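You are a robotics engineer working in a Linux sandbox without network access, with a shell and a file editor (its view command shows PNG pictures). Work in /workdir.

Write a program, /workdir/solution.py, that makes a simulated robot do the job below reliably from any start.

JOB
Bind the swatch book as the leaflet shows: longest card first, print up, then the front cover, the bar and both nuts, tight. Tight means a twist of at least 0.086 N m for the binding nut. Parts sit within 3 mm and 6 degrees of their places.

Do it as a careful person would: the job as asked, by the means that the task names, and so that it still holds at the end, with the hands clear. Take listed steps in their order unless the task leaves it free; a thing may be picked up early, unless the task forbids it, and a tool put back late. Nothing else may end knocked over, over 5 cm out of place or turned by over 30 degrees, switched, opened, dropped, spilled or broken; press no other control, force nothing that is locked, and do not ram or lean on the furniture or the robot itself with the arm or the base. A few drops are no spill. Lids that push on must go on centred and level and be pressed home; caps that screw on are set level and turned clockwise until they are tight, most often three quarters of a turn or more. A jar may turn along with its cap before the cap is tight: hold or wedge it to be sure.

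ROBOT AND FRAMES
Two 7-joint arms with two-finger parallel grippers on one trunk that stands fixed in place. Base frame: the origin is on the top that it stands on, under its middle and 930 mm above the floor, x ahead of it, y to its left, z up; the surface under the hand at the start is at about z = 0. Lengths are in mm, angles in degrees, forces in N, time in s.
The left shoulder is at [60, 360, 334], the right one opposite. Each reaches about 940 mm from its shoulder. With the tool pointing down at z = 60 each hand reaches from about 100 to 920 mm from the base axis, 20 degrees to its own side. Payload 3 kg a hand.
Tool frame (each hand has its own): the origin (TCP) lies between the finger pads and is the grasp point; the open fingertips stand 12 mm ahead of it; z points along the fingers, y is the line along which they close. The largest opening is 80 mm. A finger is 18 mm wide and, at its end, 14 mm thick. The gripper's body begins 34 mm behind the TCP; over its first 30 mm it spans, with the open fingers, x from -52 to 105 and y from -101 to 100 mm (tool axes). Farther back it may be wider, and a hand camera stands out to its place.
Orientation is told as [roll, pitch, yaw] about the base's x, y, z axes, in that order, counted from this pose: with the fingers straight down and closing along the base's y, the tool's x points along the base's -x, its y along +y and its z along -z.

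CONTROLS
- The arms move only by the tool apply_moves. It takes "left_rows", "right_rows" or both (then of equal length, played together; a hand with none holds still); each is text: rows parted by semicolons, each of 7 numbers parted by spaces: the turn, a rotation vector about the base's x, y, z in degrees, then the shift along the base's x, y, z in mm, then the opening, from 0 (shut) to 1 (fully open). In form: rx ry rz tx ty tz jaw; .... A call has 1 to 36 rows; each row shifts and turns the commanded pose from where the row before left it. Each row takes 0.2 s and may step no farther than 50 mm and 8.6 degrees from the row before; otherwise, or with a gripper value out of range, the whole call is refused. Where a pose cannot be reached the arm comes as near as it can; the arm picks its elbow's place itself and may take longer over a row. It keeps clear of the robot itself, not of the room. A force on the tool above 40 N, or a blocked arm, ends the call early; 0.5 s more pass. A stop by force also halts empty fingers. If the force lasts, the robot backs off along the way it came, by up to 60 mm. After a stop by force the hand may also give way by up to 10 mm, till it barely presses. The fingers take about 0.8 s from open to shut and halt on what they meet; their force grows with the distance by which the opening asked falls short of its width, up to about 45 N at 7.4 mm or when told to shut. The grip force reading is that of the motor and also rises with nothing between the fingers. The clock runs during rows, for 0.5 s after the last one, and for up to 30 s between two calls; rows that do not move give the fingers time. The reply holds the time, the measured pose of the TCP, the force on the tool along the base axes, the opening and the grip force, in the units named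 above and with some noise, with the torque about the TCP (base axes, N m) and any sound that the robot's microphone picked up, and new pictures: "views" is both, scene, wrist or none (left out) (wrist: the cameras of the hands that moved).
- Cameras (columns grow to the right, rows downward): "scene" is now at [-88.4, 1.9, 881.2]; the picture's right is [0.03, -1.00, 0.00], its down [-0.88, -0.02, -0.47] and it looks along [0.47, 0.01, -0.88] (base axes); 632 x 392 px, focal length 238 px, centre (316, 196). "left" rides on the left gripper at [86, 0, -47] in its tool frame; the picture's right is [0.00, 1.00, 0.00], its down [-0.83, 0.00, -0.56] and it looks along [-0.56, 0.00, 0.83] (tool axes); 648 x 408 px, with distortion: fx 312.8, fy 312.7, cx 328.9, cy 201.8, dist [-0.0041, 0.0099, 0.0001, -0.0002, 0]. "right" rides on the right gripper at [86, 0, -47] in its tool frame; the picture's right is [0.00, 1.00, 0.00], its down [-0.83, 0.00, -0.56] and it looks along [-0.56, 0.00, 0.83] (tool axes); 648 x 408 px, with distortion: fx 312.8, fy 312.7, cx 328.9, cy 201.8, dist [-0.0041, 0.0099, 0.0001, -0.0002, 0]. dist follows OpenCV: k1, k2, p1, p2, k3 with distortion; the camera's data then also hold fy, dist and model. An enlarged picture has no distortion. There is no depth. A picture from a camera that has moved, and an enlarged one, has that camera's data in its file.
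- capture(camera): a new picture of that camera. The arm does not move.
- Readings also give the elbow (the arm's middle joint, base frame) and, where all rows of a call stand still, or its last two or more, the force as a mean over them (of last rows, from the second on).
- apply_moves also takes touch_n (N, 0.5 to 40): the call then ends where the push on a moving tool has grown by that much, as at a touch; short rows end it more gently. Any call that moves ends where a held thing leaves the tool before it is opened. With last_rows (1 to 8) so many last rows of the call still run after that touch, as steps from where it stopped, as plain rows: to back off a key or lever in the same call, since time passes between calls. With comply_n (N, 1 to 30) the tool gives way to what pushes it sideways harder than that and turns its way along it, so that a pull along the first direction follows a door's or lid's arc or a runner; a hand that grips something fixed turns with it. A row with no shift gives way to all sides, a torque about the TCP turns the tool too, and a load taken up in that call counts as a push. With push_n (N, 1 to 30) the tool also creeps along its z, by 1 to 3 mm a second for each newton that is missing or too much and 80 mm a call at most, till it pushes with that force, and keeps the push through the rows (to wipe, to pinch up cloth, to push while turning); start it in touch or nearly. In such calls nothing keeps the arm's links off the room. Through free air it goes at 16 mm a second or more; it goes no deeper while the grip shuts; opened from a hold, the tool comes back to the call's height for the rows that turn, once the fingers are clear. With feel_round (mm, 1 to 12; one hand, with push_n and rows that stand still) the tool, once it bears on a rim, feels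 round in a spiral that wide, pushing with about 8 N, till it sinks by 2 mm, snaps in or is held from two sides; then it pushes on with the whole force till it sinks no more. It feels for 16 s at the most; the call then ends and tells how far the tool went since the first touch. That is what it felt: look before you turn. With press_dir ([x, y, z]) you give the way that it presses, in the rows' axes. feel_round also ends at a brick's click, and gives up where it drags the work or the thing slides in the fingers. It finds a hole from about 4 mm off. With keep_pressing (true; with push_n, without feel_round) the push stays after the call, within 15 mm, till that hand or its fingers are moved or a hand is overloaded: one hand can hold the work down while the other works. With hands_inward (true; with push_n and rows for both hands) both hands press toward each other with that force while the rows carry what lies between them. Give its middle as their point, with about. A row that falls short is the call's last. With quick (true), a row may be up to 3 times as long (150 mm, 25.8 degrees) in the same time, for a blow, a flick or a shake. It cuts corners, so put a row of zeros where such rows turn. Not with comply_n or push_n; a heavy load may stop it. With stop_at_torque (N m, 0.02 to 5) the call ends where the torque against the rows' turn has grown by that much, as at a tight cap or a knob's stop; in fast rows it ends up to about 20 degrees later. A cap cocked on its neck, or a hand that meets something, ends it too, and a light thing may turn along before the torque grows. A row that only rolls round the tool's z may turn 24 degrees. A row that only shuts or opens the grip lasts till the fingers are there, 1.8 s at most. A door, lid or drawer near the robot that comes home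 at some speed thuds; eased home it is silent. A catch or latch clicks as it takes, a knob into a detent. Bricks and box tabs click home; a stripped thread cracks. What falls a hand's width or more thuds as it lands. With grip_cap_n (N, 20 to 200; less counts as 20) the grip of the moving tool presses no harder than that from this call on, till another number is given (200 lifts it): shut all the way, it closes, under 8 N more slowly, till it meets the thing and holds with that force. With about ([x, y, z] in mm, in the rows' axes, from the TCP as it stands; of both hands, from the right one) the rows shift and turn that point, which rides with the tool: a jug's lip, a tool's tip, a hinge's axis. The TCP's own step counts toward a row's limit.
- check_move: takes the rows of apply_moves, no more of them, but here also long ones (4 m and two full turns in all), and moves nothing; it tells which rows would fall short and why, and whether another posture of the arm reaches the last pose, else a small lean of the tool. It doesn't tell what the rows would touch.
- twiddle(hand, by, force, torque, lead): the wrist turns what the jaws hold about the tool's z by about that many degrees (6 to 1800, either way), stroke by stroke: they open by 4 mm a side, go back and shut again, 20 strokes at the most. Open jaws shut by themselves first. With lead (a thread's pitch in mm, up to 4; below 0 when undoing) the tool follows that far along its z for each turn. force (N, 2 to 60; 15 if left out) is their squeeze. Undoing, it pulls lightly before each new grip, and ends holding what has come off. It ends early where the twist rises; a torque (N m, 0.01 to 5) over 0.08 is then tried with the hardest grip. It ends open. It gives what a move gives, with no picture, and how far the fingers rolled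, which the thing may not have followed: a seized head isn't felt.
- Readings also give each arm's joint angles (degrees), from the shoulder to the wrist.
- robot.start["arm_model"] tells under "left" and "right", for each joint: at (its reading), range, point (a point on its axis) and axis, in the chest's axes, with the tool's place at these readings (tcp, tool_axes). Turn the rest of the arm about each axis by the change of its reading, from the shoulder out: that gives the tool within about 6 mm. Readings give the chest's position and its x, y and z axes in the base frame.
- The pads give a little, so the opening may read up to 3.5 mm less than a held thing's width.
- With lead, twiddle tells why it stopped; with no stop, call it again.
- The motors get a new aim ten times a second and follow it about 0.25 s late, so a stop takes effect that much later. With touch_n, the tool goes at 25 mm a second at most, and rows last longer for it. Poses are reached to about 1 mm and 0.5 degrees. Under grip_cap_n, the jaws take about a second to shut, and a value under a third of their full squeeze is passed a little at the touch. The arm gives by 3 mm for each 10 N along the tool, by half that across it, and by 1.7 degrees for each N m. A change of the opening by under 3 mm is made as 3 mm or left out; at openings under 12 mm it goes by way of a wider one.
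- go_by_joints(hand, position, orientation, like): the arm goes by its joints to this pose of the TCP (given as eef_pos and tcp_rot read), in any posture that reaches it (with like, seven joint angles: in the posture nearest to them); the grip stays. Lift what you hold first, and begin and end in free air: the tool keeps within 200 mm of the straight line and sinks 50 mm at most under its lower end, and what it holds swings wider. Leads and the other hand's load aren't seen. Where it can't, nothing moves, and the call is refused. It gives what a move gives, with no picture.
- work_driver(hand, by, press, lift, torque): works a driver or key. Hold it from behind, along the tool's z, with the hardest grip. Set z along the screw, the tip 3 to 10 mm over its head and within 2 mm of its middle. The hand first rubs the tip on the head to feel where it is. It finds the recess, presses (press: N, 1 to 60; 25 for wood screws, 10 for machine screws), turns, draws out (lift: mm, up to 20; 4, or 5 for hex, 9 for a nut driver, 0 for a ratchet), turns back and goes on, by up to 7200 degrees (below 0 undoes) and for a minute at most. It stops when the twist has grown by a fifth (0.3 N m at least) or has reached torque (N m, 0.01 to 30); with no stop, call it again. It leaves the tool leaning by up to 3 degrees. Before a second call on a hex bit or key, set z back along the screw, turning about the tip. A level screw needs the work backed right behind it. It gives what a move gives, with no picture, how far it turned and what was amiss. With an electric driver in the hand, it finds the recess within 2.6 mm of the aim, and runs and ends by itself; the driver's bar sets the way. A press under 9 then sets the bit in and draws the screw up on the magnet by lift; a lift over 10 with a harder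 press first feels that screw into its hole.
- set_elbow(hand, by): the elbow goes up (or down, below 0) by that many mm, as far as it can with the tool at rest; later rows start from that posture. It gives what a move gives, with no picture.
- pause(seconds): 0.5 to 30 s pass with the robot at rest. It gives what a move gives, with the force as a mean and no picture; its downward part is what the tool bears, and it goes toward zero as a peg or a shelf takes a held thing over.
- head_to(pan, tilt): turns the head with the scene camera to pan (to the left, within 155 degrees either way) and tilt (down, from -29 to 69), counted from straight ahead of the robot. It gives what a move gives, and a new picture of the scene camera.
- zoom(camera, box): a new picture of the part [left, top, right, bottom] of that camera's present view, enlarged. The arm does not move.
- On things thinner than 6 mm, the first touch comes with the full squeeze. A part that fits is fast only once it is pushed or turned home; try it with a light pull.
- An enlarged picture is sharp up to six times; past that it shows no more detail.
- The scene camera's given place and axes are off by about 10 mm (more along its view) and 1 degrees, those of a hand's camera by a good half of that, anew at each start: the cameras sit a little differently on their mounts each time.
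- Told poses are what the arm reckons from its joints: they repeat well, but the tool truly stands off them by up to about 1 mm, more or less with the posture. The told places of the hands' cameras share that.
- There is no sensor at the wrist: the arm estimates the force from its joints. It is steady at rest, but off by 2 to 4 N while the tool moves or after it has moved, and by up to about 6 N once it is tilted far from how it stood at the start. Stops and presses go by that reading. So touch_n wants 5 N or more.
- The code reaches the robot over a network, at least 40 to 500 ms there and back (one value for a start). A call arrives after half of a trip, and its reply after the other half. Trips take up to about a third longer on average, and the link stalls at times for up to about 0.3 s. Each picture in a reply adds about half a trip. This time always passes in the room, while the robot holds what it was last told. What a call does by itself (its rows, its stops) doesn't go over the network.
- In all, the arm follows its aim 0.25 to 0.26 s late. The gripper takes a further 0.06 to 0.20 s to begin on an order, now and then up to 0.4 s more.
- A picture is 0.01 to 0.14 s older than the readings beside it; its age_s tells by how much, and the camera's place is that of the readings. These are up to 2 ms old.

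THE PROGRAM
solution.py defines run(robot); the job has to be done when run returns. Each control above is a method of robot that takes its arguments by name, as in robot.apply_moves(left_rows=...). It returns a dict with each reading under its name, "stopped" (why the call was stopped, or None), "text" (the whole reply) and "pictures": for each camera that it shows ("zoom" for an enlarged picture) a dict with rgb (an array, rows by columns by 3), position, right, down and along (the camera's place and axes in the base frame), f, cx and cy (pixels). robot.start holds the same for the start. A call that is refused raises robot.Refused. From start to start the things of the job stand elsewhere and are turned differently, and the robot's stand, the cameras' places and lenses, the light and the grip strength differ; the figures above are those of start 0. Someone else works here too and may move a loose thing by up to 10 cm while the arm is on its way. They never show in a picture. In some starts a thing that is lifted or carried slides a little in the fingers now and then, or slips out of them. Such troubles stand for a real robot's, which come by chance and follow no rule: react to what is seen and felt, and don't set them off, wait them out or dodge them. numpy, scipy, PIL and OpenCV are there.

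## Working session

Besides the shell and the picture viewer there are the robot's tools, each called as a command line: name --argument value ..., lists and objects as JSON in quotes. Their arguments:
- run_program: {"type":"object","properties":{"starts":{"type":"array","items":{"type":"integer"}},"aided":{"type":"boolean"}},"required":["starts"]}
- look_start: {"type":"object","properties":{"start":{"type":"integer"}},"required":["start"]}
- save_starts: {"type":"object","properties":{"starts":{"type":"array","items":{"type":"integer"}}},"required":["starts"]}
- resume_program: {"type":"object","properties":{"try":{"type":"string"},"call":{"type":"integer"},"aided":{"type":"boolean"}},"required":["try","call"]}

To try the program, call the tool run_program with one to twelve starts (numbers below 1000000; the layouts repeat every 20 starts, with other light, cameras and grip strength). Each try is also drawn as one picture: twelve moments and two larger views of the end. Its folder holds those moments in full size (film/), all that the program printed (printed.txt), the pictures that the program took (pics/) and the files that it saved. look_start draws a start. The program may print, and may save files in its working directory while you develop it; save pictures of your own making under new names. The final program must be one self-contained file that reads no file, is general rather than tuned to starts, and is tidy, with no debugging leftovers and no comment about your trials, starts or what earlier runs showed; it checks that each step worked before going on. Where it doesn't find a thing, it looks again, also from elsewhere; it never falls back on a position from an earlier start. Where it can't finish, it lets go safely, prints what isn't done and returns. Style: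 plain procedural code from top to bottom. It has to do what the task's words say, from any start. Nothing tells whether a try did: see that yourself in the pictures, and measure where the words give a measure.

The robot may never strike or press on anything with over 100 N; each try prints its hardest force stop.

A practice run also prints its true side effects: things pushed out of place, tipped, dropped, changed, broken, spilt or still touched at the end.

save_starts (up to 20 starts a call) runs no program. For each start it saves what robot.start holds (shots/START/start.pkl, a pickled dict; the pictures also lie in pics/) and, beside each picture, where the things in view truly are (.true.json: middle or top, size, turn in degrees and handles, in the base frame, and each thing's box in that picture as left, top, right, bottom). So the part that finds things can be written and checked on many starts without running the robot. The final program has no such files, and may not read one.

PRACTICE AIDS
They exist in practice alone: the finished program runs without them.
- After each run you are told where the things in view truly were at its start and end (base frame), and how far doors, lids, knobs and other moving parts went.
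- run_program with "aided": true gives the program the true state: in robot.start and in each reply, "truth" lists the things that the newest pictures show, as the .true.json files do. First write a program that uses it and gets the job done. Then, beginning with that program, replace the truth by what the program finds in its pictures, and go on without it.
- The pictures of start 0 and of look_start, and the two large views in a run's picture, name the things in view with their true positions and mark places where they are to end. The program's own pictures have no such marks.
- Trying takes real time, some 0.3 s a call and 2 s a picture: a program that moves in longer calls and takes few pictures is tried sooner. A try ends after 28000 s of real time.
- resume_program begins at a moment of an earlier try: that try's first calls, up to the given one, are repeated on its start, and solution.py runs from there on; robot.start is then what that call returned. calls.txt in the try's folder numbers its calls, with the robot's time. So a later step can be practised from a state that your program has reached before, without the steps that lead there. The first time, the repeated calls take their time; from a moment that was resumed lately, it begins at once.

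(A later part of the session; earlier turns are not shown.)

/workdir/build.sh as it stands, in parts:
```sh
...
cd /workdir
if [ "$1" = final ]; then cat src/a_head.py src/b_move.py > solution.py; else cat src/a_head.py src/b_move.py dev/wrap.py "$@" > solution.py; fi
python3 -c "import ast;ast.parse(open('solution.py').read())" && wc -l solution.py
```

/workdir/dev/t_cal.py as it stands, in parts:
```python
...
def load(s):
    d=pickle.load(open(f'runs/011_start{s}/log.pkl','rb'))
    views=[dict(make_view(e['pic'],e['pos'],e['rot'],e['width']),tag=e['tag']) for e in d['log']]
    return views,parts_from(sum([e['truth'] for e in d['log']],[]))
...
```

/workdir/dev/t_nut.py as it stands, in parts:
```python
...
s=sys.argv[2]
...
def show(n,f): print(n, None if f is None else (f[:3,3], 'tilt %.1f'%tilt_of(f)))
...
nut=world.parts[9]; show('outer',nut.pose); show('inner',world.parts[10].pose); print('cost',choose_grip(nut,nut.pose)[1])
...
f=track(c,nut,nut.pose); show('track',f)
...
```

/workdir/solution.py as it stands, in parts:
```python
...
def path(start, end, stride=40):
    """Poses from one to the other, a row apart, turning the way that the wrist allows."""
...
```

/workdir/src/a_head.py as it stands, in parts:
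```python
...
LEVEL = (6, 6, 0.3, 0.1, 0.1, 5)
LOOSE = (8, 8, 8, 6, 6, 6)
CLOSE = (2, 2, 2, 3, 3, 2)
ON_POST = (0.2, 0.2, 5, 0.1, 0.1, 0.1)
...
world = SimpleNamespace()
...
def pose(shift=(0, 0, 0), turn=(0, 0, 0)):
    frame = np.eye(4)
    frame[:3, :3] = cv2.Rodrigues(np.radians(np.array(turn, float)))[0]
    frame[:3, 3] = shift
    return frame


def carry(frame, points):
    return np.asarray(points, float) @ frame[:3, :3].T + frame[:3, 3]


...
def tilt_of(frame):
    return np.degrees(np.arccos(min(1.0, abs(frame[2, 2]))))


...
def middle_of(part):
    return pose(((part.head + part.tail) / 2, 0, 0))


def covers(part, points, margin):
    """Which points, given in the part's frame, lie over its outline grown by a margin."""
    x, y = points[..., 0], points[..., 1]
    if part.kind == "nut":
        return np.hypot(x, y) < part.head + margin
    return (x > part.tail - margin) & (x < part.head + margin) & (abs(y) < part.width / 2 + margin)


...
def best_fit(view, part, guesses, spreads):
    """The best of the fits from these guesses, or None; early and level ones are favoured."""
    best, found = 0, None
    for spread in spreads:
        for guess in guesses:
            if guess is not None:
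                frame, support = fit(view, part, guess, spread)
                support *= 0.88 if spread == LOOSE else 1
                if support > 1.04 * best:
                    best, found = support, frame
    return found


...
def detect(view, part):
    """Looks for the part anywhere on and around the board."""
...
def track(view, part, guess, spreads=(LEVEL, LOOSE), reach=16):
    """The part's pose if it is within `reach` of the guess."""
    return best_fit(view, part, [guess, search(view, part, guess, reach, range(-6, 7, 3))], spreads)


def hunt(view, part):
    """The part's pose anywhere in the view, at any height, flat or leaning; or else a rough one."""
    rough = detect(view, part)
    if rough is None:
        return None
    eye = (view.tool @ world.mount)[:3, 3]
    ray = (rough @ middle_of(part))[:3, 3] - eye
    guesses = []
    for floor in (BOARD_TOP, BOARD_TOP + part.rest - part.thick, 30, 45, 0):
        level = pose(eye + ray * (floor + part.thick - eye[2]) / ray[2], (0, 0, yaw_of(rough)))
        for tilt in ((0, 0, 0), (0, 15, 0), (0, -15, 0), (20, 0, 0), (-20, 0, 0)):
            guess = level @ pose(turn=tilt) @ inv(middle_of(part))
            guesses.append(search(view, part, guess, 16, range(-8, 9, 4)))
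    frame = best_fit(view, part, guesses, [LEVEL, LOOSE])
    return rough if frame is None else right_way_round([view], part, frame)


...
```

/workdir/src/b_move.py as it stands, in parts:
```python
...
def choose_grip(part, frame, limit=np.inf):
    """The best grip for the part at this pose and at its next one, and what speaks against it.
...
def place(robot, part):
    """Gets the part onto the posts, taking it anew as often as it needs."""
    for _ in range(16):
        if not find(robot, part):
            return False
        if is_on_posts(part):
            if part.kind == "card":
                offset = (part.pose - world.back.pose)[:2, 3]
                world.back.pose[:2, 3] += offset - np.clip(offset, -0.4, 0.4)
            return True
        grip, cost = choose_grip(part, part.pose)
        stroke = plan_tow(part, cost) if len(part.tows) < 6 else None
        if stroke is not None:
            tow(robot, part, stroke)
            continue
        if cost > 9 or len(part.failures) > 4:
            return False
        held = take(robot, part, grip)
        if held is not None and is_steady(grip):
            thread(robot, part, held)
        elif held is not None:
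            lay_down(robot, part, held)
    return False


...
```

```bash
cd /workdir && export OMP_NUM_THREADS=1 && python3 - <<'E'
p='src/a_head.py'; s=open(p).read()
old='''    """The part's pose anywhere in the view, at any height, flat or leaning; or else a rough one."""
    rough = detect(view, part)
    if rough is None:
        return None
'''
new='''    """The part's pose anywhere in the view, at any height, flat or leaning; or else a rough one.

    A nut is too small to show its tilt or height from afar, so it is taken to stand on the board.
    """
    rough = detect(view, part)
    if rough is None or part.kind == "nut":
        return rough
'''
assert old in s; open(p,'w').write(s.replace(old,new))
p='src/b_move.py'; s=open(p).read()
old='''        if cost > 9 or len(part.failures) > 4:
            return False
'''
new='''        if len(part.failures) > 4:
            return False
        if cost > 9:
            part.failures.append(part.pose @ grip)
            part.pose = None
            continue
'''
assert old in s; s=s.replace(old,new)
old='''    """Gets the part onto the posts, taking it anew as often as it needs."""
'''
new='''    """Gets the part onto the posts, taking it anew as often as it needs.

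    Where it seems to offer no grip it may be measured wrongly, and is sought again from high up.
    """
'''
assert old in s; open(p,'w').write(s.replace(old,new))
E
./build.sh final && awk 'length>100' solution.py | wc -l
cat >> dev/t_nut.py <<'E'
# the view from above the old place shows the moved nut too: track it from the rough pose
nut.pose=hunt(b,nut); f=track(a,nut,nut.pose); show('track in level view',f)
if f is not None: print('cost',choose_grip(nut,f)[1])
E
(timeout 100 python3 dev/t_nut.py solution.py 231 > /tmp/o231 2>&1 & timeout 100 python3 dev/t_nut.py solution.py 233 > /tmp/o233 2>&1; wait); tail -n 7 /tmp/o231 /tmp/o233; diff src/final_051.py solution.py; grep -n "seek(robot\|hunt(" solution.py
```

```text
1288 solution.py
0
==> /tmp/o231 <==
track None
hunt (array([450.4, -69. ,  23. ]), 'tilt 0.0')
cost 0.03333333333333333
track (array([451.2, -68.9,  23.2]), 'tilt 0.0')
cost 0.03333333333333333
track in level view (array([450.9, -68.7,  23. ]), 'tilt 0.0')
cost 0.03333333333333333

==> /tmp/o233 <==
track None
hunt (array([514.6, -82.7,  23. ]), 'tilt 0.0')
cost 0.0
track (array([514.2, -82.1,  23.1]), 'tilt 0.0')
cost 0.0
track in level view (array([514.5, -82.1,  22.9]), 'tilt 0.0')
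cost 0.0
468c468,471
<     """The part's pose anywhere in the view, at any height, flat or leaning; or else a rough one."""
---
>     """The part's pose anywhere in the view, at any height, flat or leaning; or else a rough one.
> 
>     A nut is too small to show its tilt or height from afar, so it is taken to stand on the board.
>     """
470,471c473,474
<     if rough is None:
<         return None
---
>     if rough is None or part.kind == "nut":
>         return rough
1183c1186,1189
<     """Gets the part onto the posts, taking it anew as often as it needs."""
---
>     """Gets the part onto the posts, taking it anew as often as it needs.
> 
>     Where it seems to offer no grip it may be measured wrongly, and is sought again from high up.
>     """
1197c1203
<         if cost > 9 or len(part.failures) > 4:
---
>         if len(part.failures) > 4:
1198a1205,1208
>         if cost > 9:
>             part.failures.append(part.pose @ grip)
>             part.pose = None
>             continue
467:def hunt(view, part):
893:def seek(robot, part, frame):
899:    part.pose = hunt(look_from(robot, station), part)
926:        seek(robot, part, part.pose)
1042:    seek(robot, part, moved @ part.pose)
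1132:    seek(robot, part, frame)
```

```bash
cd /workdir && export OMP_NUM_THREADS=1 && python3 - <<'E'
p='src/a_head.py'; s=open(p).read()
def sub(old,new):
    global s
    assert s.count(old)==1, old
    s=s.replace(old,new)
sub('''    A nut is too small to show its tilt or height from afar, so it is taken to stand on the board.
''','''    A nut is too small to show a tilt from afar, so it is taken to stand upright.
''')
sub('''    if rough is None or part.kind == "nut":
        return rough
''','''    if rough is None:
        return None
    tilts, free = [(0, 0, 0), (0, 15, 0), (0, -15, 0), (20, 0, 0), (-20, 0, 0)], LOOSE
    if part.kind == "nut":
        tilts, free = tilts[:1], UPRIGHT
''')
sub('''for tilt in ((0, 0, 0), (0, 15, 0), (0, -15, 0), (20, 0, 0), (-20, 0, 0)):''','''for tilt in tilts:''')
sub('''best_fit(view, part, guesses, [LEVEL, LOOSE])''','''best_fit(view, part, guesses, [LEVEL, free])''')
sub('''0.88 if spread == LOOSE else 1''','''0.88 if spread in (LOOSE, UPRIGHT) else 1''')
sub('''CLOSE = (2,''','''UPRIGHT = (8, 8, 8, 0.1, 0.1, 0.1)
CLOSE = (2,''')
open(p,'w').write(s)
E
./build.sh final && awk 'length>100' solution.py | wc -l
cat >> dev/t_nut.py <<'E'
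rng=np.random.default_rng(0); m0=world.mount.copy(); out=[]
for k in range(12):
    world.mount=m0@pose(rng.normal(0,.4,3),rng.normal(0,.15,3))
    h=hunt(b,nut); f=track(a,nut,h)
    print('hunt',h[:3,3],'%.0f'%tilt_of(h),'| track',None if f is None else (f[:3,3],'%.0f'%tilt_of(f),'cost %.2f'%choose_grip(nut,f)[1]))
E
(timeout 60 python3 dev/t_nut.py solution.py 231 > /tmp/o231 2>&1 & timeout 60 python3 dev/t_nut.py solution.py 233 > /tmp/o233 2>&1; wait); tail -n 18 /tmp/o231 /tmp/o233
```

```text
1292 solution.py
0
==> /tmp/o231 <==
tool [451.6 -66.8  85.2] tilt 20.8
track None
hunt (array([454. , -60.6,   0.6]), 'tilt 0.0')
cost 12.32325659290219
track None
track in level view None
hunt [454.  -60.8   0.4] 0 | track None
hunt [455.  -60.4   1. ] 0 | track None
hunt [454.1 -61.8   0.9] 0 | track None
hunt [453.6 -60.7   0.7] 0 | track None
hunt [454.5 -60.5   1. ] 0 | track None
hunt [453.6 -60.8   0.8] 0 | track None
hunt [453.4 -61.5   0.4] 0 | track None
hunt [454.7 -59.    1. ] 0 | track None
hunt [455.3 -59.8   0.9] 0 | track None
hunt [453.7 -61.9   0.4] 0 | track None
hunt [454.  -60.5  -0.2] 0 | track None
hunt [455.9 -59.8   0.8] 0 | track None

==> /tmp/o233 <==
hunt (array([514.3, -82. ,  23.1]), 'tilt 0.0')
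cost 0.0
track (array([514.2, -82. ,  23.1]), 'tilt 0.0')
cost 0.0
track in level view (array([514.4, -82.1,  23. ]), 'tilt 0.0')
cost 0.0
hunt [514.1 -82.2  23. ] 0 | track (array([514.3, -82.2,  22.9]), '0', 'cost 0.00')
hunt [515.6 -82.   23.1] 0 | track (array([515.5, -82.1,  23.2]), '0', 'cost 0.00')
hunt [514.8 -83.4  23.1] 0 | track (array([514.8, -83.4,  23.1]), '0', 'cost 0.00')
hunt [513.9 -82.2  23. ] 0 | track (array([514.2, -82.2,  22.9]), '0', 'cost 0.00')
hunt [514.9 -82.   23.1] 0 | track (array([514.9, -82.1,  23.1]), '0', 'cost 0.00')
hunt [513.8 -82.3  23. ] 0 | track (array([514. , -82.4,  22.9]), '0', 'cost 0.00')
hunt [513.1 -82.9  23. ] 0 | track (array([513.4, -82.8,  22.8]), '0', 'cost 0.00')
hunt [514.6 -80.7  23. ] 0 | track (array([514.7, -81.1,  22.9]), '0', 'cost 0.00')
hunt [515.6 -81.4  23.1] 0 | track (array([515.6, -81.6,  23.1]), '0', 'cost 0.00')
hunt [514.1 -83.1  23. ] 0 | track (array([514.4, -83. ,  23. ]), '0', 'cost 0.00')
hunt [514.1 -81.8  23. ] 0 | track (array([514.1, -81.9,  22.8]), '0', 'cost 0.00')
hunt [516.2 -81.5  23.1] 0 | track (array([516.1, -81.7,  23.1]), '0', 'cost 0.00')
```

```bash
cd /workdir && export OMP_NUM_THREADS=1 && python3 - <<'E'
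p='src/a_head.py'; s=open(p).read()
def sub(old,new):
    global s
    assert s.count(old)==1, old
    s=s.replace(old,new)
sub('''    A nut is too small to show a tilt from afar, so it is taken to stand upright.
''','''    A nut is too small to show its tilt or height from afar: it is taken to stand on the highest
    layer of the book that the line of sight meets, or else on the board.
''')
sub('''    tilts, free = [(0, 0, 0), (0, 15, 0), (0, -15, 0), (20, 0, 0), (-20, 0, 0)], LOOSE
    if part.kind == "nut":
        tilts, free = tilts[:1], UPRIGHT
''','')
sub('''for tilt in tilts:''','''for tilt in ((0, 0, 0), (0, 15, 0), (0, -15, 0), (20, 0, 0), (-20, 0, 0)):''')
sub('''[LEVEL, free]''','''[LEVEL, LOOSE]''')
sub('''spread in (LOOSE, UPRIGHT)''','''spread == LOOSE''')
sub('''UPRIGHT = (8, 8, 8, 0.1, 0.1, 0.1)
''','')
sub('''    ray = (rough @ middle_of(part))[:3, 3] - eye
''','''    ray = (rough @ middle_of(part))[:3, 3] - eye
    if part.kind == "nut":
        for layer in [other for other in reversed(world.parts) if other.kind != "nut"]:
            spot = eye + ray * (layer.pose[2, 3] + part.thick - eye[2]) / ray[2]
            if covers(layer, carry(inv(layer.pose), spot), 0):
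                return pose(spot)
        return rough
''')
open(p,'w').write(s)
E
./build.sh final && awk 'length>100' solution.py | wc -l
(timeout 60 python3 dev/t_nut.py solution.py 231 > /tmp/o231 2>&1 & timeout 60 python3 dev/t_nut.py solution.py 233 > /tmp/o233 2>&1; wait); tail -n 17 /tmp/o231 /tmp/o233 | cut -c1-110; cp solution.py src/final_052.py; diff src/final_051.py solution.py
```

```text
1295 solution.py
0
==> /tmp/o231 <==
cost 0.03333333333333333
track (array([451.2, -68.9,  23.2]), 'tilt 0.0')
cost 0.03333333333333333
track in level view (array([450.9, -68.7,  23. ]), 'tilt 0.0')
cost 0.03333333333333333
hunt [450.4 -69.   23. ] 0 | track (array([451.1, -69. ,  22.9]), '0', 'cost 0.03')
hunt [451.9 -69.   23. ] 0 | track (array([451.3, -67.8,  23.1]), '0', 'cost 0.03')
hunt [451.9 -70.5  23. ] 0 | track (array([451.4, -69.5,  23.1]), '0', 'cost 0.03')
hunt [450.4 -69.   23. ] 0 | track (array([450.9, -68.8,  22.9]), '0', 'cost 0.03')
hunt [451.9 -69.   23. ] 0 | track (array([451. , -68.2,  23.1]), '0', 'cost 0.03')
hunt [450.4 -69.   23. ] 0 | track (array([450.8, -69.1,  23. ]), '0', 'cost 0.03')
hunt [450.4 -70.5  23. ] 0 | track (array([451.2, -69.7,  22.8]), '0', 'cost 0.03')
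hunt [451.9 -67.5  23. ] 0 | track (array([450.9, -67.2,  23.2]), '0', 'cost 0.03')
hunt [451.9 -69.   23. ] 0 | track (array([451.4, -67.3,  23.1]), '0', 'cost 0.03')
hunt [450.4 -70.5  23. ] 0 | track (array([451.3, -69.8,  22.8]), '0', 'cost 0.03')
hunt [450.4 -69.   23. ] 0 | track (array([450.8, -69.2,  22.8]), '0', 'cost 0.03')
hunt [453.4 -67.5  23. ] 0 | track (array([451.8, -67.1,  23.2]), '0', 'cost 0.03')

==> /tmp/o233 <==
cost 0.0
track (array([514.2, -82.1,  23.1]), 'tilt 0.0')
cost 0.0
track in level view (array([514.5, -82.1,  22.9]), 'tilt 0.0')
cost 0.0
hunt [514.6 -82.7  23. ] 0 | track (array([514.3, -82.2,  22.9]), '0', 'cost 0.00')
hunt [516.1 -82.7  23. ] 0 | track (array([515.6, -82.1,  23.1]), '0', 'cost 0.00')
hunt [516.1 -84.2  23. ] 0 | track (array([514.8, -83.5,  23.1]), '0', 'cost 0.00')
hunt [514.6 -82.7  23. ] 0 | track (array([514.3, -82.2,  22.9]), '0', 'cost 0.00')
hunt [516.1 -82.7  23. ] 0 | track (array([515. , -82.1,  23. ]), '0', 'cost 0.00')
hunt [514.6 -82.7  23. ] 0 | track (array([514.1, -82.4,  22.9]), '0', 'cost 0.00')
hunt [513.1 -82.7  23. ] 0 | track (array([513.4, -82.8,  22.8]), '0', 'cost 0.00')
hunt [514.6 -81.2  23. ] 0 | track (array([514.7, -81.1,  22.9]), '0', 'cost 0.00')
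hunt [516.1 -81.2  23. ] 0 | track (array([515.7, -81.6,  23. ]), '0', 'cost 0.00')
hunt [514.6 -82.7  23. ] 0 | track (array([514.4, -83.1,  22.9]), '0', 'cost 0.00')
hunt [514.6 -81.2  23. ] 0 | track (array([514.2, -81.9,  22.8]), '0', 'cost 0.00')
hunt [516.1 -81.2  23. ] 0 | track (array([516.2, -81.7,  23.1]), '0', 'cost 0.00')
468c468,472
<     """The part's pose anywhere in the view, at any height, flat or leaning; or else a rough one."""
---
>     """The part's pose anywhere in the view, at any height, flat or leaning; or else a rough one.
> 
>     A nut is too small to show its tilt or height from afar: it is taken to stand on the highest
>     layer of the book that the line of sight meets, or else on the board.
>     """
473a478,483
>     if part.kind == "nut":
>         for layer in [other for other in reversed(world.parts) if other.kind != "nut"]:
>             spot = eye + ray * (layer.pose[2, 3] + part.thick - eye[2]) / ray[2]
>             if covers(layer, carry(inv(layer.pose), spot), 0):
>                 return pose(spot)
>         return rough
1183c1193,1196
<     """Gets the part onto the posts, taking it anew as often as it needs."""
---
>     """Gets the part onto the posts, taking it anew as often as it needs.
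> 
>     Where it seems to offer no grip it may be measured wrongly, and is sought again from high up.
>     """
1197c1210
<         if cost > 9 or len(part.failures) > 4:
---
>         if len(part.failures) > 4:
1198a1212,1215
>         if cost > 9:
>             part.failures.append(part.pose @ grip)
>             part.pose = None
>             continue
```

run_program --starts '[251,253,240,242]'

```text
start 251: the program ran to its end; ended at 846 s after 250 calls; force stops 0; side effects: none; picture: runs/052_start251/film.png
truly, at the start (base frame, mm): back cover middle [325.0, -95.0, 34.0], turned -90.0 degrees; red sample card middle [435.0, -207.0, 21.0], turned -90.0 degrees; blue sample card middle [310.0, 95.0, 21.0], turned -90.0 degrees; green sample card middle [305.0, -285.0, 21.0], turned -90.0 degrees; white sample card middle [450.0, 17.0, 21.0], turned -90.0 degrees; purple sample card middle [295.0, 17.0, 21.0], turned -90.0 degrees; orange sample card middle [460.0, -285.0, 21.0], turned -90.0 degrees; yellow sample card middle [465.0, 95.0, 21.0], turned -90.0 degrees; front cover middle [280.0, -207.0, 21.0], turned -90.0 degrees; binding bar middle [450.0, -95.0, 15.0], turned 0.0 degrees; binding nut middle [495.0, -80.0, 17.0], turned -157.0 degrees; binding nut middle [491.0, -125.0, 17.0], turned -16.0 degrees; sponge middle [510.0, -410.0, 16.0]; swatch book leaflet middle [676.0, -88.0, 133.0], turned -91.0 degrees; job card middle [670.0, -420.0, 0.0], its own corners [[708.0, -484.0, 0.0], [708.0, -356.0, 0.0], [632.0, -356.0, 0.0], [632.0, -484.0, 0.0]], 100% lying open; outsize tag pack middle [390.0, -400.0, 18.0], turned 174.0 degrees
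truly, at the end (base frame, mm): back cover middle [325.0, -95.0, 34.0], turned -90.0 degrees; red sample card middle [330.0, -95.0, 16.0], turned -90.0 degrees; blue sample card middle [335.0, -95.0, 19.0], turned -90.0 degrees; green sample card middle [340.0, -95.0, 22.0], turned -90.0 degrees; white sample card middle [345.0, -95.0, 25.0], turned -90.0 degrees; purple sample card middle [350.0, -95.0, 28.0], turned -90.0 degrees; orange sample card middle [355.0, -95.0, 31.0], turned -90.0 degrees; yellow sample card middle [360.0, -95.0, 34.0], turned -90.0 degrees; front cover middle [365.0, -95.0, 37.0], turned -90.0 degrees; binding bar middle [372.0, -95.0, 43.0], turned 91.0 degrees; binding nut middle [348.0, -95.0, 53.0], turned 172.0 degrees; binding nut middle [396.0, -95.0, 53.0], turned -40.0 degrees; beige work board middle [375.0, -95.0, 10.0], turned -90.0 degrees; printed sheet middle [555.0, 439.0, 118.0], its own corners [[750.0, 245.0, 118.0], [659.0, 693.0, 118.0], [360.0, 632.0, 118.0], [451.0, 184.0, 118.0]], 100% lying open; printed sheet middle [555.0, 435.0, 118.0], its own corners [[748.0, 240.0, 118.0], [661.0, 689.0, 118.0], [362.0, 631.0, 118.0], [449.0, 182.0, 118.0]], 100% lying open; printed sheet middle [555.0, 432.0, 117.0], its own corners [[750.0, 238.0, 117.0], [659.0, 686.0, 117.0], [360.0, 626.0, 117.0], [451.0, 178.0, 117.0]], 100% lying open
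The book is bound and both nuts are tight.

start 253: the program ran to its end; ended at 732 s after 249 calls; force stops 0; side effects: none; picture: runs/052_start253/film.png
truly, at the start (base frame, mm): back cover middle [325.0, 5.0, 34.0], turned -90.0 degrees; red sample card middle [435.0, -107.0, 21.0], turned -90.0 degrees; blue sample card middle [310.0, 195.0, 21.0], turned -90.0 degrees; green sample card middle [305.0, -185.0, 21.0], turned -90.0 degrees; white sample card middle [450.0, 117.0, 21.0], turned -90.0 degrees; purple sample card middle [295.0, 117.0, 21.0], turned -90.0 degrees; orange sample card middle [460.0, -185.0, 21.0], turned -90.0 degrees; yellow sample card middle [465.0, 195.0, 21.0], turned -90.0 degrees; front cover middle [280.0, -107.0, 21.0], turned -90.0 degrees; binding bar middle [450.0, 5.0, 15.0], turned 0.0 degrees; binding nut middle [505.0, 33.0, 17.0], turned -90.0 degrees; binding nut middle [494.0, -35.0, 17.0], turned 169.0 degrees; sponge middle [510.0, -310.0, 16.0]; outsize tag pack middle [390.0, -300.0, 18.0], turned 174.0 degrees; swatch book leaflet middle [684.0, 8.0, 133.0], turned -91.0 degrees; printed sheet middle [555.0, 509.0, 113.0], its own corners [[751.0, 316.0, 113.0], [658.0, 764.0, 113.0], [359.0, 702.0, 113.0], [452.0, 254.0, 113.0]], 100% lying open
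truly, at the end (base frame, mm): back cover middle [325.0, 5.0, 34.0], turned -90.0 degrees; red sample card middle [330.0, 4.0, 16.0], turned -89.0 degrees; blue sample card middle [335.0, 5.0, 19.0], turned -90.0 degrees; green sample card middle [340.0, 5.0, 22.0], turned -89.0 degrees; white sample card middle [344.0, 5.0, 25.0], turned -90.0 degrees; purple sample card middle [350.0, 5.0, 28.0], turned -90.0 degrees; orange sample card middle [355.0, 5.0, 31.0], turned -90.0 degrees; yellow sample card middle [360.0, 5.0, 34.0], turned -90.0 degrees; front cover middle [365.0, 5.0, 37.0], turned -90.0 degrees; binding bar middle [372.0, 5.0, 43.0], turned 90.0 degrees; binding nut middle [396.0, 5.0, 53.0], turned -112.0 degrees; binding nut middle [348.0, 5.0, 53.0], turned 144.0 degrees; beige work board middle [375.0, 5.0, 10.0], turned -90.0 degrees; printed sheet middle [555.0, 539.0, 118.0], its own corners [[750.0, 345.0, 118.0], [659.0, 793.0, 118.0], [360.0, 732.0, 118.0], [451.0, 284.0, 118.0]], 100% lying open; printed sheet middle [555.0, 535.0, 118.0], its own corners [[748.0, 340.0, 118.0], [661.0, 789.0, 118.0], [362.0, 731.0, 118.0], [449.0, 282.0, 118.0]], 100% lying open; printed sheet middle [555.0, 532.0, 117.0], its own corners [[750.0, 338.0, 117.0], [659.0, 786.0, 117.0], [360.0, 726.0, 117.0], [451.0, 278.0, 117.0]], 100% lying open
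The book is bound and both nuts are tight.

start 240: the program ran to its end; ended at 736 s after 248 calls; force stops 0; side effects: none; picture: runs/052_start240/film.png
truly, at the start (base frame, mm): back cover middle [325.0, 5.0, 34.0], turned -90.0 degrees; red sample card middle [435.0, -107.0, 21.0], turned -90.0 degrees; blue sample card middle [310.0, 195.0, 21.0], turned -90.0 degrees; green sample card middle [305.0, -185.0, 21.0], turned -90.0 degrees; white sample card middle [450.0, 117.0, 21.0], turned -90.0 degrees; purple sample card middle [295.0, 117.0, 21.0], turned -90.0 degrees; orange sample card middle [460.0, -185.0, 21.0], turned -90.0 degrees; yellow sample card middle [465.0, 195.0, 21.0], turned -90.0 degrees; front cover middle [280.0, -107.0, 21.0], turned -90.0 degrees; binding bar middle [450.0, 5.0, 15.0], turned 0.0 degrees; binding nut middle [505.0, 33.0, 17.0], turned -90.0 degrees; binding nut middle [488.0, -5.0, 17.0], turned 88.0 degrees; sponge middle [510.0, -310.0, 16.0]; outsize tag pack middle [390.0, -300.0, 18.0], turned 174.0 degrees; job card middle [670.0, -320.0, 0.0], its own corners [[708.0, -384.0, 0.0], [708.0, -256.0, 0.0], [632.0, -256.0, 0.0], [632.0, -384.0, 0.0]], 100% lying open; printed sheet middle [555.0, 509.0, 113.0], its own corners [[751.0, 316.0, 113.0], [658.0, 764.0, 113.0], [359.0, 702.0, 113.0], [452.0, 254.0, 113.0]], 100% lying open
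truly, at the end (base frame, mm): back cover middle [326.0, 4.0, 34.0], turned -90.0 degrees; red sample card middle [331.0, 4.0, 16.0], turned -90.0 degrees; blue sample card middle [335.0, 4.0, 19.0], turned -90.0 degrees; green sample card middle [340.0, 5.0, 22.0], turned -90.0 degrees; white sample card middle [346.0, 5.0, 25.0], turned -90.0 degrees; purple sample card middle [351.0, 5.0, 28.0], turned -90.0 degrees; orange sample card middle [356.0, 5.0, 31.0], turned -90.0 degrees; yellow sample card middle [361.0, 4.0, 34.0], turned -90.0 degrees; front cover middle [366.0, 4.0, 37.0], turned -90.0 degrees; binding bar middle [373.0, 4.0, 43.0], turned 90.0 degrees; binding nut middle [349.0, 4.0, 53.0], turned -114.0 degrees; binding nut middle [397.0, 4.0, 53.0], turned 66.0 degrees; beige work board middle [375.0, 5.0, 10.0], turned -90.0 degrees; printed sheet middle [555.0, 539.0, 118.0], its own corners [[750.0, 345.0, 118.0], [659.0, 793.0, 118.0], [360.0, 732.0, 118.0], [451.0, 284.0, 118.0]], 100% lying open; printed sheet middle [555.0, 535.0, 118.0], its own corners [[748.0, 340.0, 118.0], [661.0, 789.0, 118.0], [362.0, 731.0, 118.0], [449.0, 282.0, 118.0]], 100% lying open; printed sheet middle [555.0, 532.0, 117.0], its own corners [[750.0, 338.0, 117.0], [659.0, 786.0, 117.0], [360.0, 726.0, 117.0], [451.0, 278.0, 117.0]], 100% lying open
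The book is bound and both nuts are tight.

start 242: the program ran to its end; ended at 593 s after 277 calls; force stops 0; side effects: none; picture: runs/052_start242/film.png
truly, at the start (base frame, mm): back cover middle [325.0, 5.0, 34.0], turned -90.0 degrees; red sample card middle [435.0, -107.0, 21.0], turned -90.0 degrees; blue sample card middle [310.0, 195.0, 21.0], turned -90.0 degrees; green sample card middle [305.0, -185.0, 21.0], turned -90.0 degrees; white sample card middle [450.0, 117.0, 21.0], turned -90.0 degrees; purple sample card middle [295.0, 117.0, 21.0], turned -90.0 degrees; orange sample card middle [460.0, -185.0, 21.0], turned -90.0 degrees; yellow sample card middle [465.0, 195.0, 21.0], turned -90.0 degrees; front cover middle [280.0, -107.0, 21.0], turned -90.0 degrees; binding bar middle [450.0, 5.0, 15.0], turned 0.0 degrees; binding nut middle [525.0, 33.0, 17.0], turned -70.0 degrees; binding nut middle [505.0, -23.0, 17.0], turned -90.0 degrees; sponge middle [510.0, -310.0, 16.0]; swatch book leaflet middle [684.0, -1.0, 133.0], turned -92.0 degrees; job card middle [670.0, -320.0, 0.0], its own corners [[708.0, -383.0, 0.0], [708.0, -256.0, 0.0], [632.0, -256.0, 0.0], [632.0, -383.0, 0.0]], 100% lying open; printed sheet middle [555.0, 509.0, 113.0], its own corners [[750.0, 316.0, 113.0], [658.0, 764.0, 113.0], [359.0, 702.0, 113.0], [452.0, 255.0, 113.0]], 100% lying open
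truly, at the end (base frame, mm): back cover middle [325.0, 5.0, 34.0], turned -90.0 degrees; red sample card middle [330.0, 5.0, 16.0], turned -90.0 degrees; blue sample card middle [335.0, 5.0, 19.0], turned -90.0 degrees; green sample card middle [340.0, 5.0, 22.0], turned -91.0 degrees; white sample card middle [345.0, 5.0, 25.0], turned -90.0 degrees; purple sample card middle [350.0, 5.0, 28.0], turned -90.0 degrees; orange sample card middle [355.0, 5.0, 31.0], turned -90.0 degrees; yellow sample card middle [360.0, 5.0, 34.0], turned -90.0 degrees; front cover middle [365.0, 5.0, 37.0], turned -90.0 degrees; binding bar middle [372.0, 5.0, 43.0], turned 90.0 degrees; binding nut middle [396.0, 5.0, 53.0], turned -82.0 degrees; binding nut middle [561.0, -97.0, 10.0], turned 10.0 degrees; printed sheet middle [555.0, 539.0, 118.0], its own corners [[750.0, 345.0, 118.0], [659.0, 793.0, 118.0], [360.0, 732.0, 118.0], [451.0, 285.0, 118.0]], 100% lying open; printed sheet middle [555.0, 536.0, 118.0], its own corners [[748.0, 341.0, 118.0], [661.0, 789.0, 118.0], [361.0, 731.0, 118.0], [449.0, 282.0, 118.0]], 100% lying open; printed sheet middle [555.0, 532.0, 117.0], its own corners [[750.0, 338.0, 117.0], [659.0, 786.0, 117.0], [360.0, 726.0, 117.0], [451.0, 278.0, 117.0]], 100% lying open; printed sheet middle [555.0, 529.0, 117.0], its own corners [[749.0, 334.0, 117.0], [660.0, 783.0, 117.0], [361.0, 724.0, 117.0], [450.0, 275.0, 117.0]], 100% lying open
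Not done: outer nut, inner nut
```

```bash
cd /workdir && cmp solution.py src/final_052.py && cmp solution.py runs/052_start242/solution.py && echo same; for d in runs/051_start23[4-9] runs/052_*; do echo $d $(wc -l < $d/calls.txt) twiddles $(grep -c twiddle $d/calls.txt) pics $(ls $d/pics/*.png | wc -l); done
python3 - <<'E'
import glob, cv2, numpy as np, os
fs=sorted(glob.glob('runs/052_start242/pics/*.png'))[-30:]
ims=[]
for f in fs:
    im=cv2.resize(cv2.imread(f),(324,204)); cv2.putText(im,os.path.basename(f)[:3],(5,20),0,0.6,(0,255,255),2); ims.append(im)
cv2.imwrite('/tmp/last242.png',np.vstack([np.hstack(ims[i:i+5]) for i in range(0,30,5)]))
E
```

```text
same
runs/051_start234 249 twiddles 8 pics 98
runs/051_start235 280 twiddles 8 pics 108
runs/051_start236 277 twiddles 10 pics 104
runs/051_start237 300 twiddles 8 pics 117
runs/051_start238 257 twiddles 8 pics 97
runs/051_start239 248 twiddles 8 pics 97
runs/052_start240 248 twiddles 8 pics 97
runs/052_start242 277 twiddles 3 pics 117
runs/052_start251 250 twiddles 8 pics 97
runs/052_start253 249 twiddles 8 pics 97
```

View /tmp/last242.png

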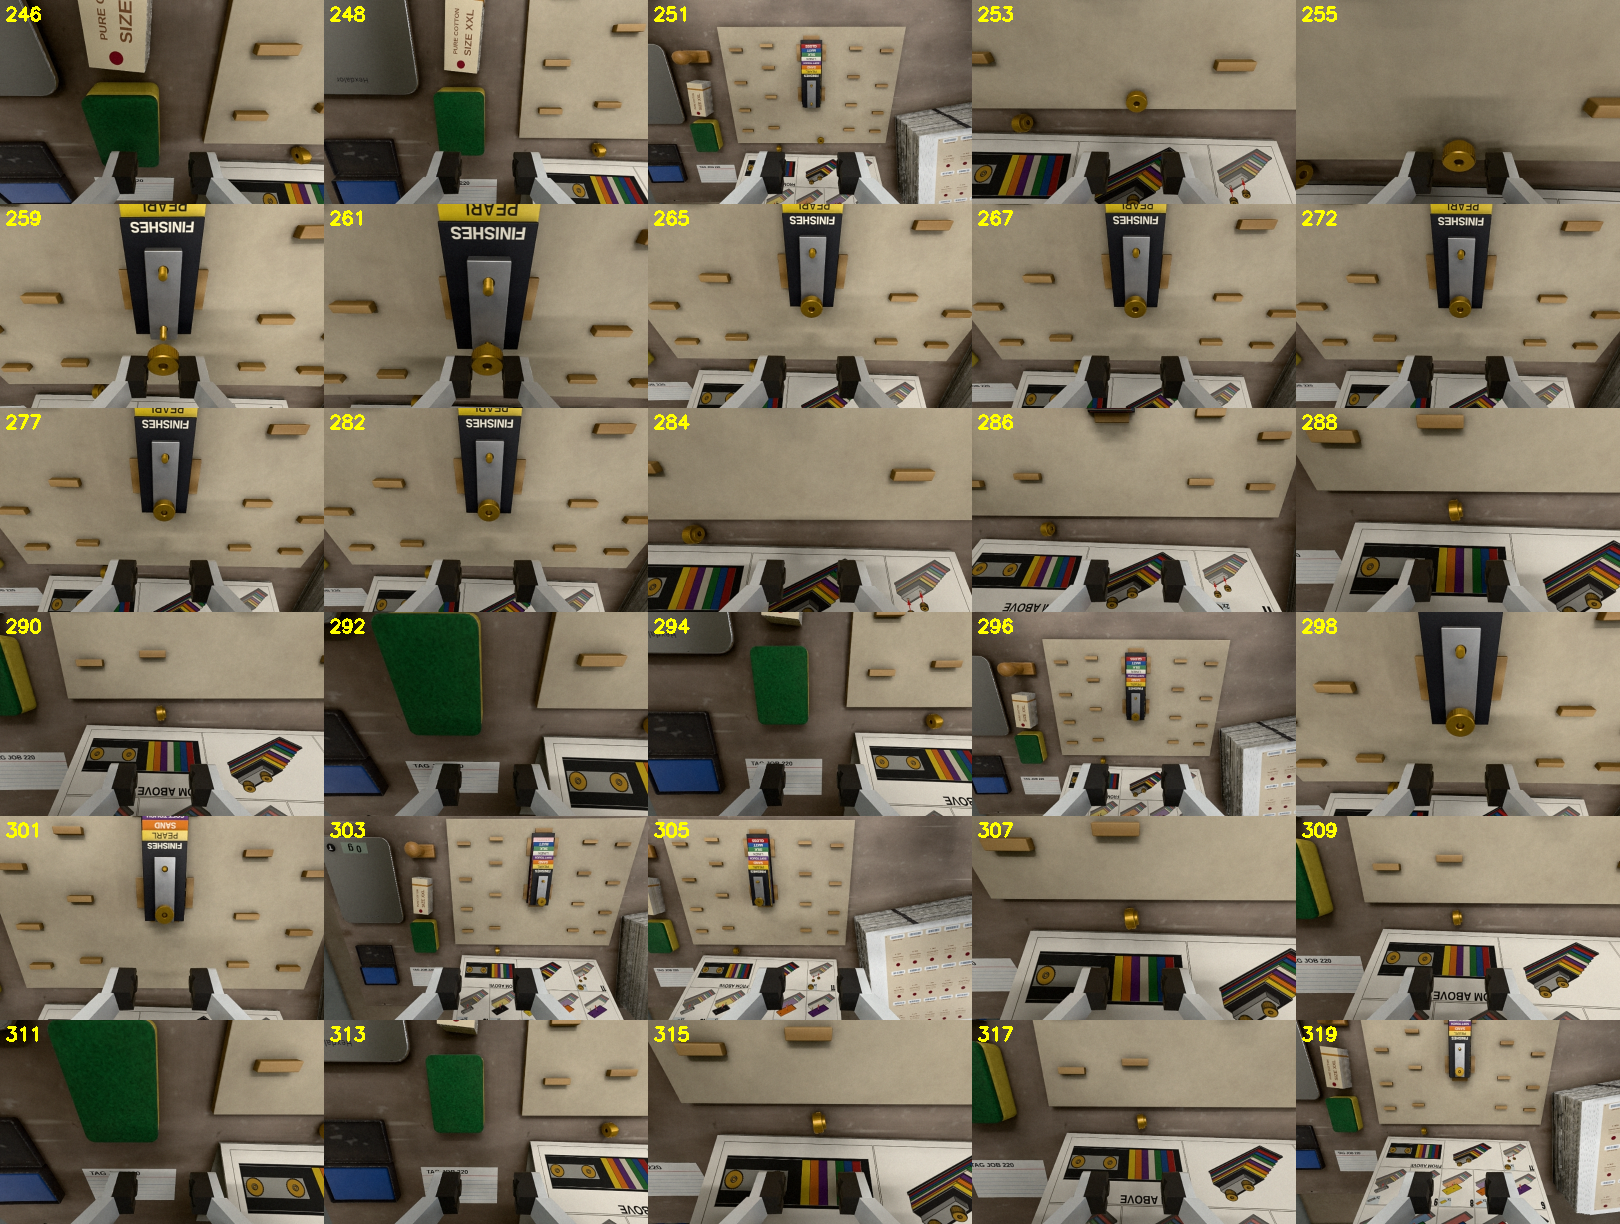

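```bash
cd /workdir && python3 - <<'E'
import glob, cv2, numpy as np, os, json, difflib
def pics(d): return [f for f in sorted(glob.glob(f'runs/{d}/pics/*_right.png')) if '000_' not in f]
def tile(f,tag):
    im=cv2.resize(cv2.imread(f),(259,163)); cv2.putText(im,tag+' '+os.path.basename(f)[:3],(4,16),0,0.5,(0,255,255),2); return im
def sheet(ims,out,c=7):
    while len(ims)%c: ims.append(0*ims[0])
    cv2.imwrite(out,np.vstack([np.hstack(ims[i:i+c]) for i in range(0,len(ims),c)]))
sheet([tile(f,'242') for f in pics('052_start242')[-43:-29]],'/tmp/a242.png')
def track(d):
    P=np.array([json.load(open(f[:-4]+'.json'))['position'] for f in pics(d)]); return P-np.r_[0,P[10,1],0]
ref=track('051_start239'); ims=[]
for d in ('051_start235','051_start236','051_start237'):
    P=track(d); fs=pics(d); n,m=len(P),len(ref)
    L=np.zeros((n+1,m+1))
    for i in range(n-1,-1,-1):
        for j in range(m-1,-1,-1):
            L[i,j]=max(L[i+1,j],L[i,j+1],L[i+1,j+1]+1 if np.linalg.norm(P[i]-ref[j])<25 else 0)
    i=j=0; extra=[]
    while i<n:
        if j<m and np.linalg.norm(P[i]-ref[j])<25 and L[i,j]==L[i+1,j+1]+1: i+=1;j+=1
        elif j<m and L[i,j]==L[i,j+1]: j+=1
        else: extra.append(i); i+=1
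    extra=[k for k in extra if k>11]; print(d,extra)
    ims+=[tile(fs[k],d[-3:]) for k in sorted(set(extra)|{k-1 for k in extra})][:28]
sheet(ims,'/tmp/extra.png')
E
```

```text
051_start235 [25, 26, 27, 28, 29, 30, 31, 34, 65, 66, 67, 69, 80, 81, 82, 83, 84, 86]
051_start236 [25, 26, 28, 29, 60, 61, 62, 64, 65, 67, 69, 77, 79, 80, 86, 87, 88, 89, 90, 91]
051_start237 [27, 28, 29, 30, 31, 61, 62, 63, 64, 65, 70, 71, 72, 74, 75, 77, 79, 89, 90, 98, 99, 100, 101, 102, 103, 104]
```

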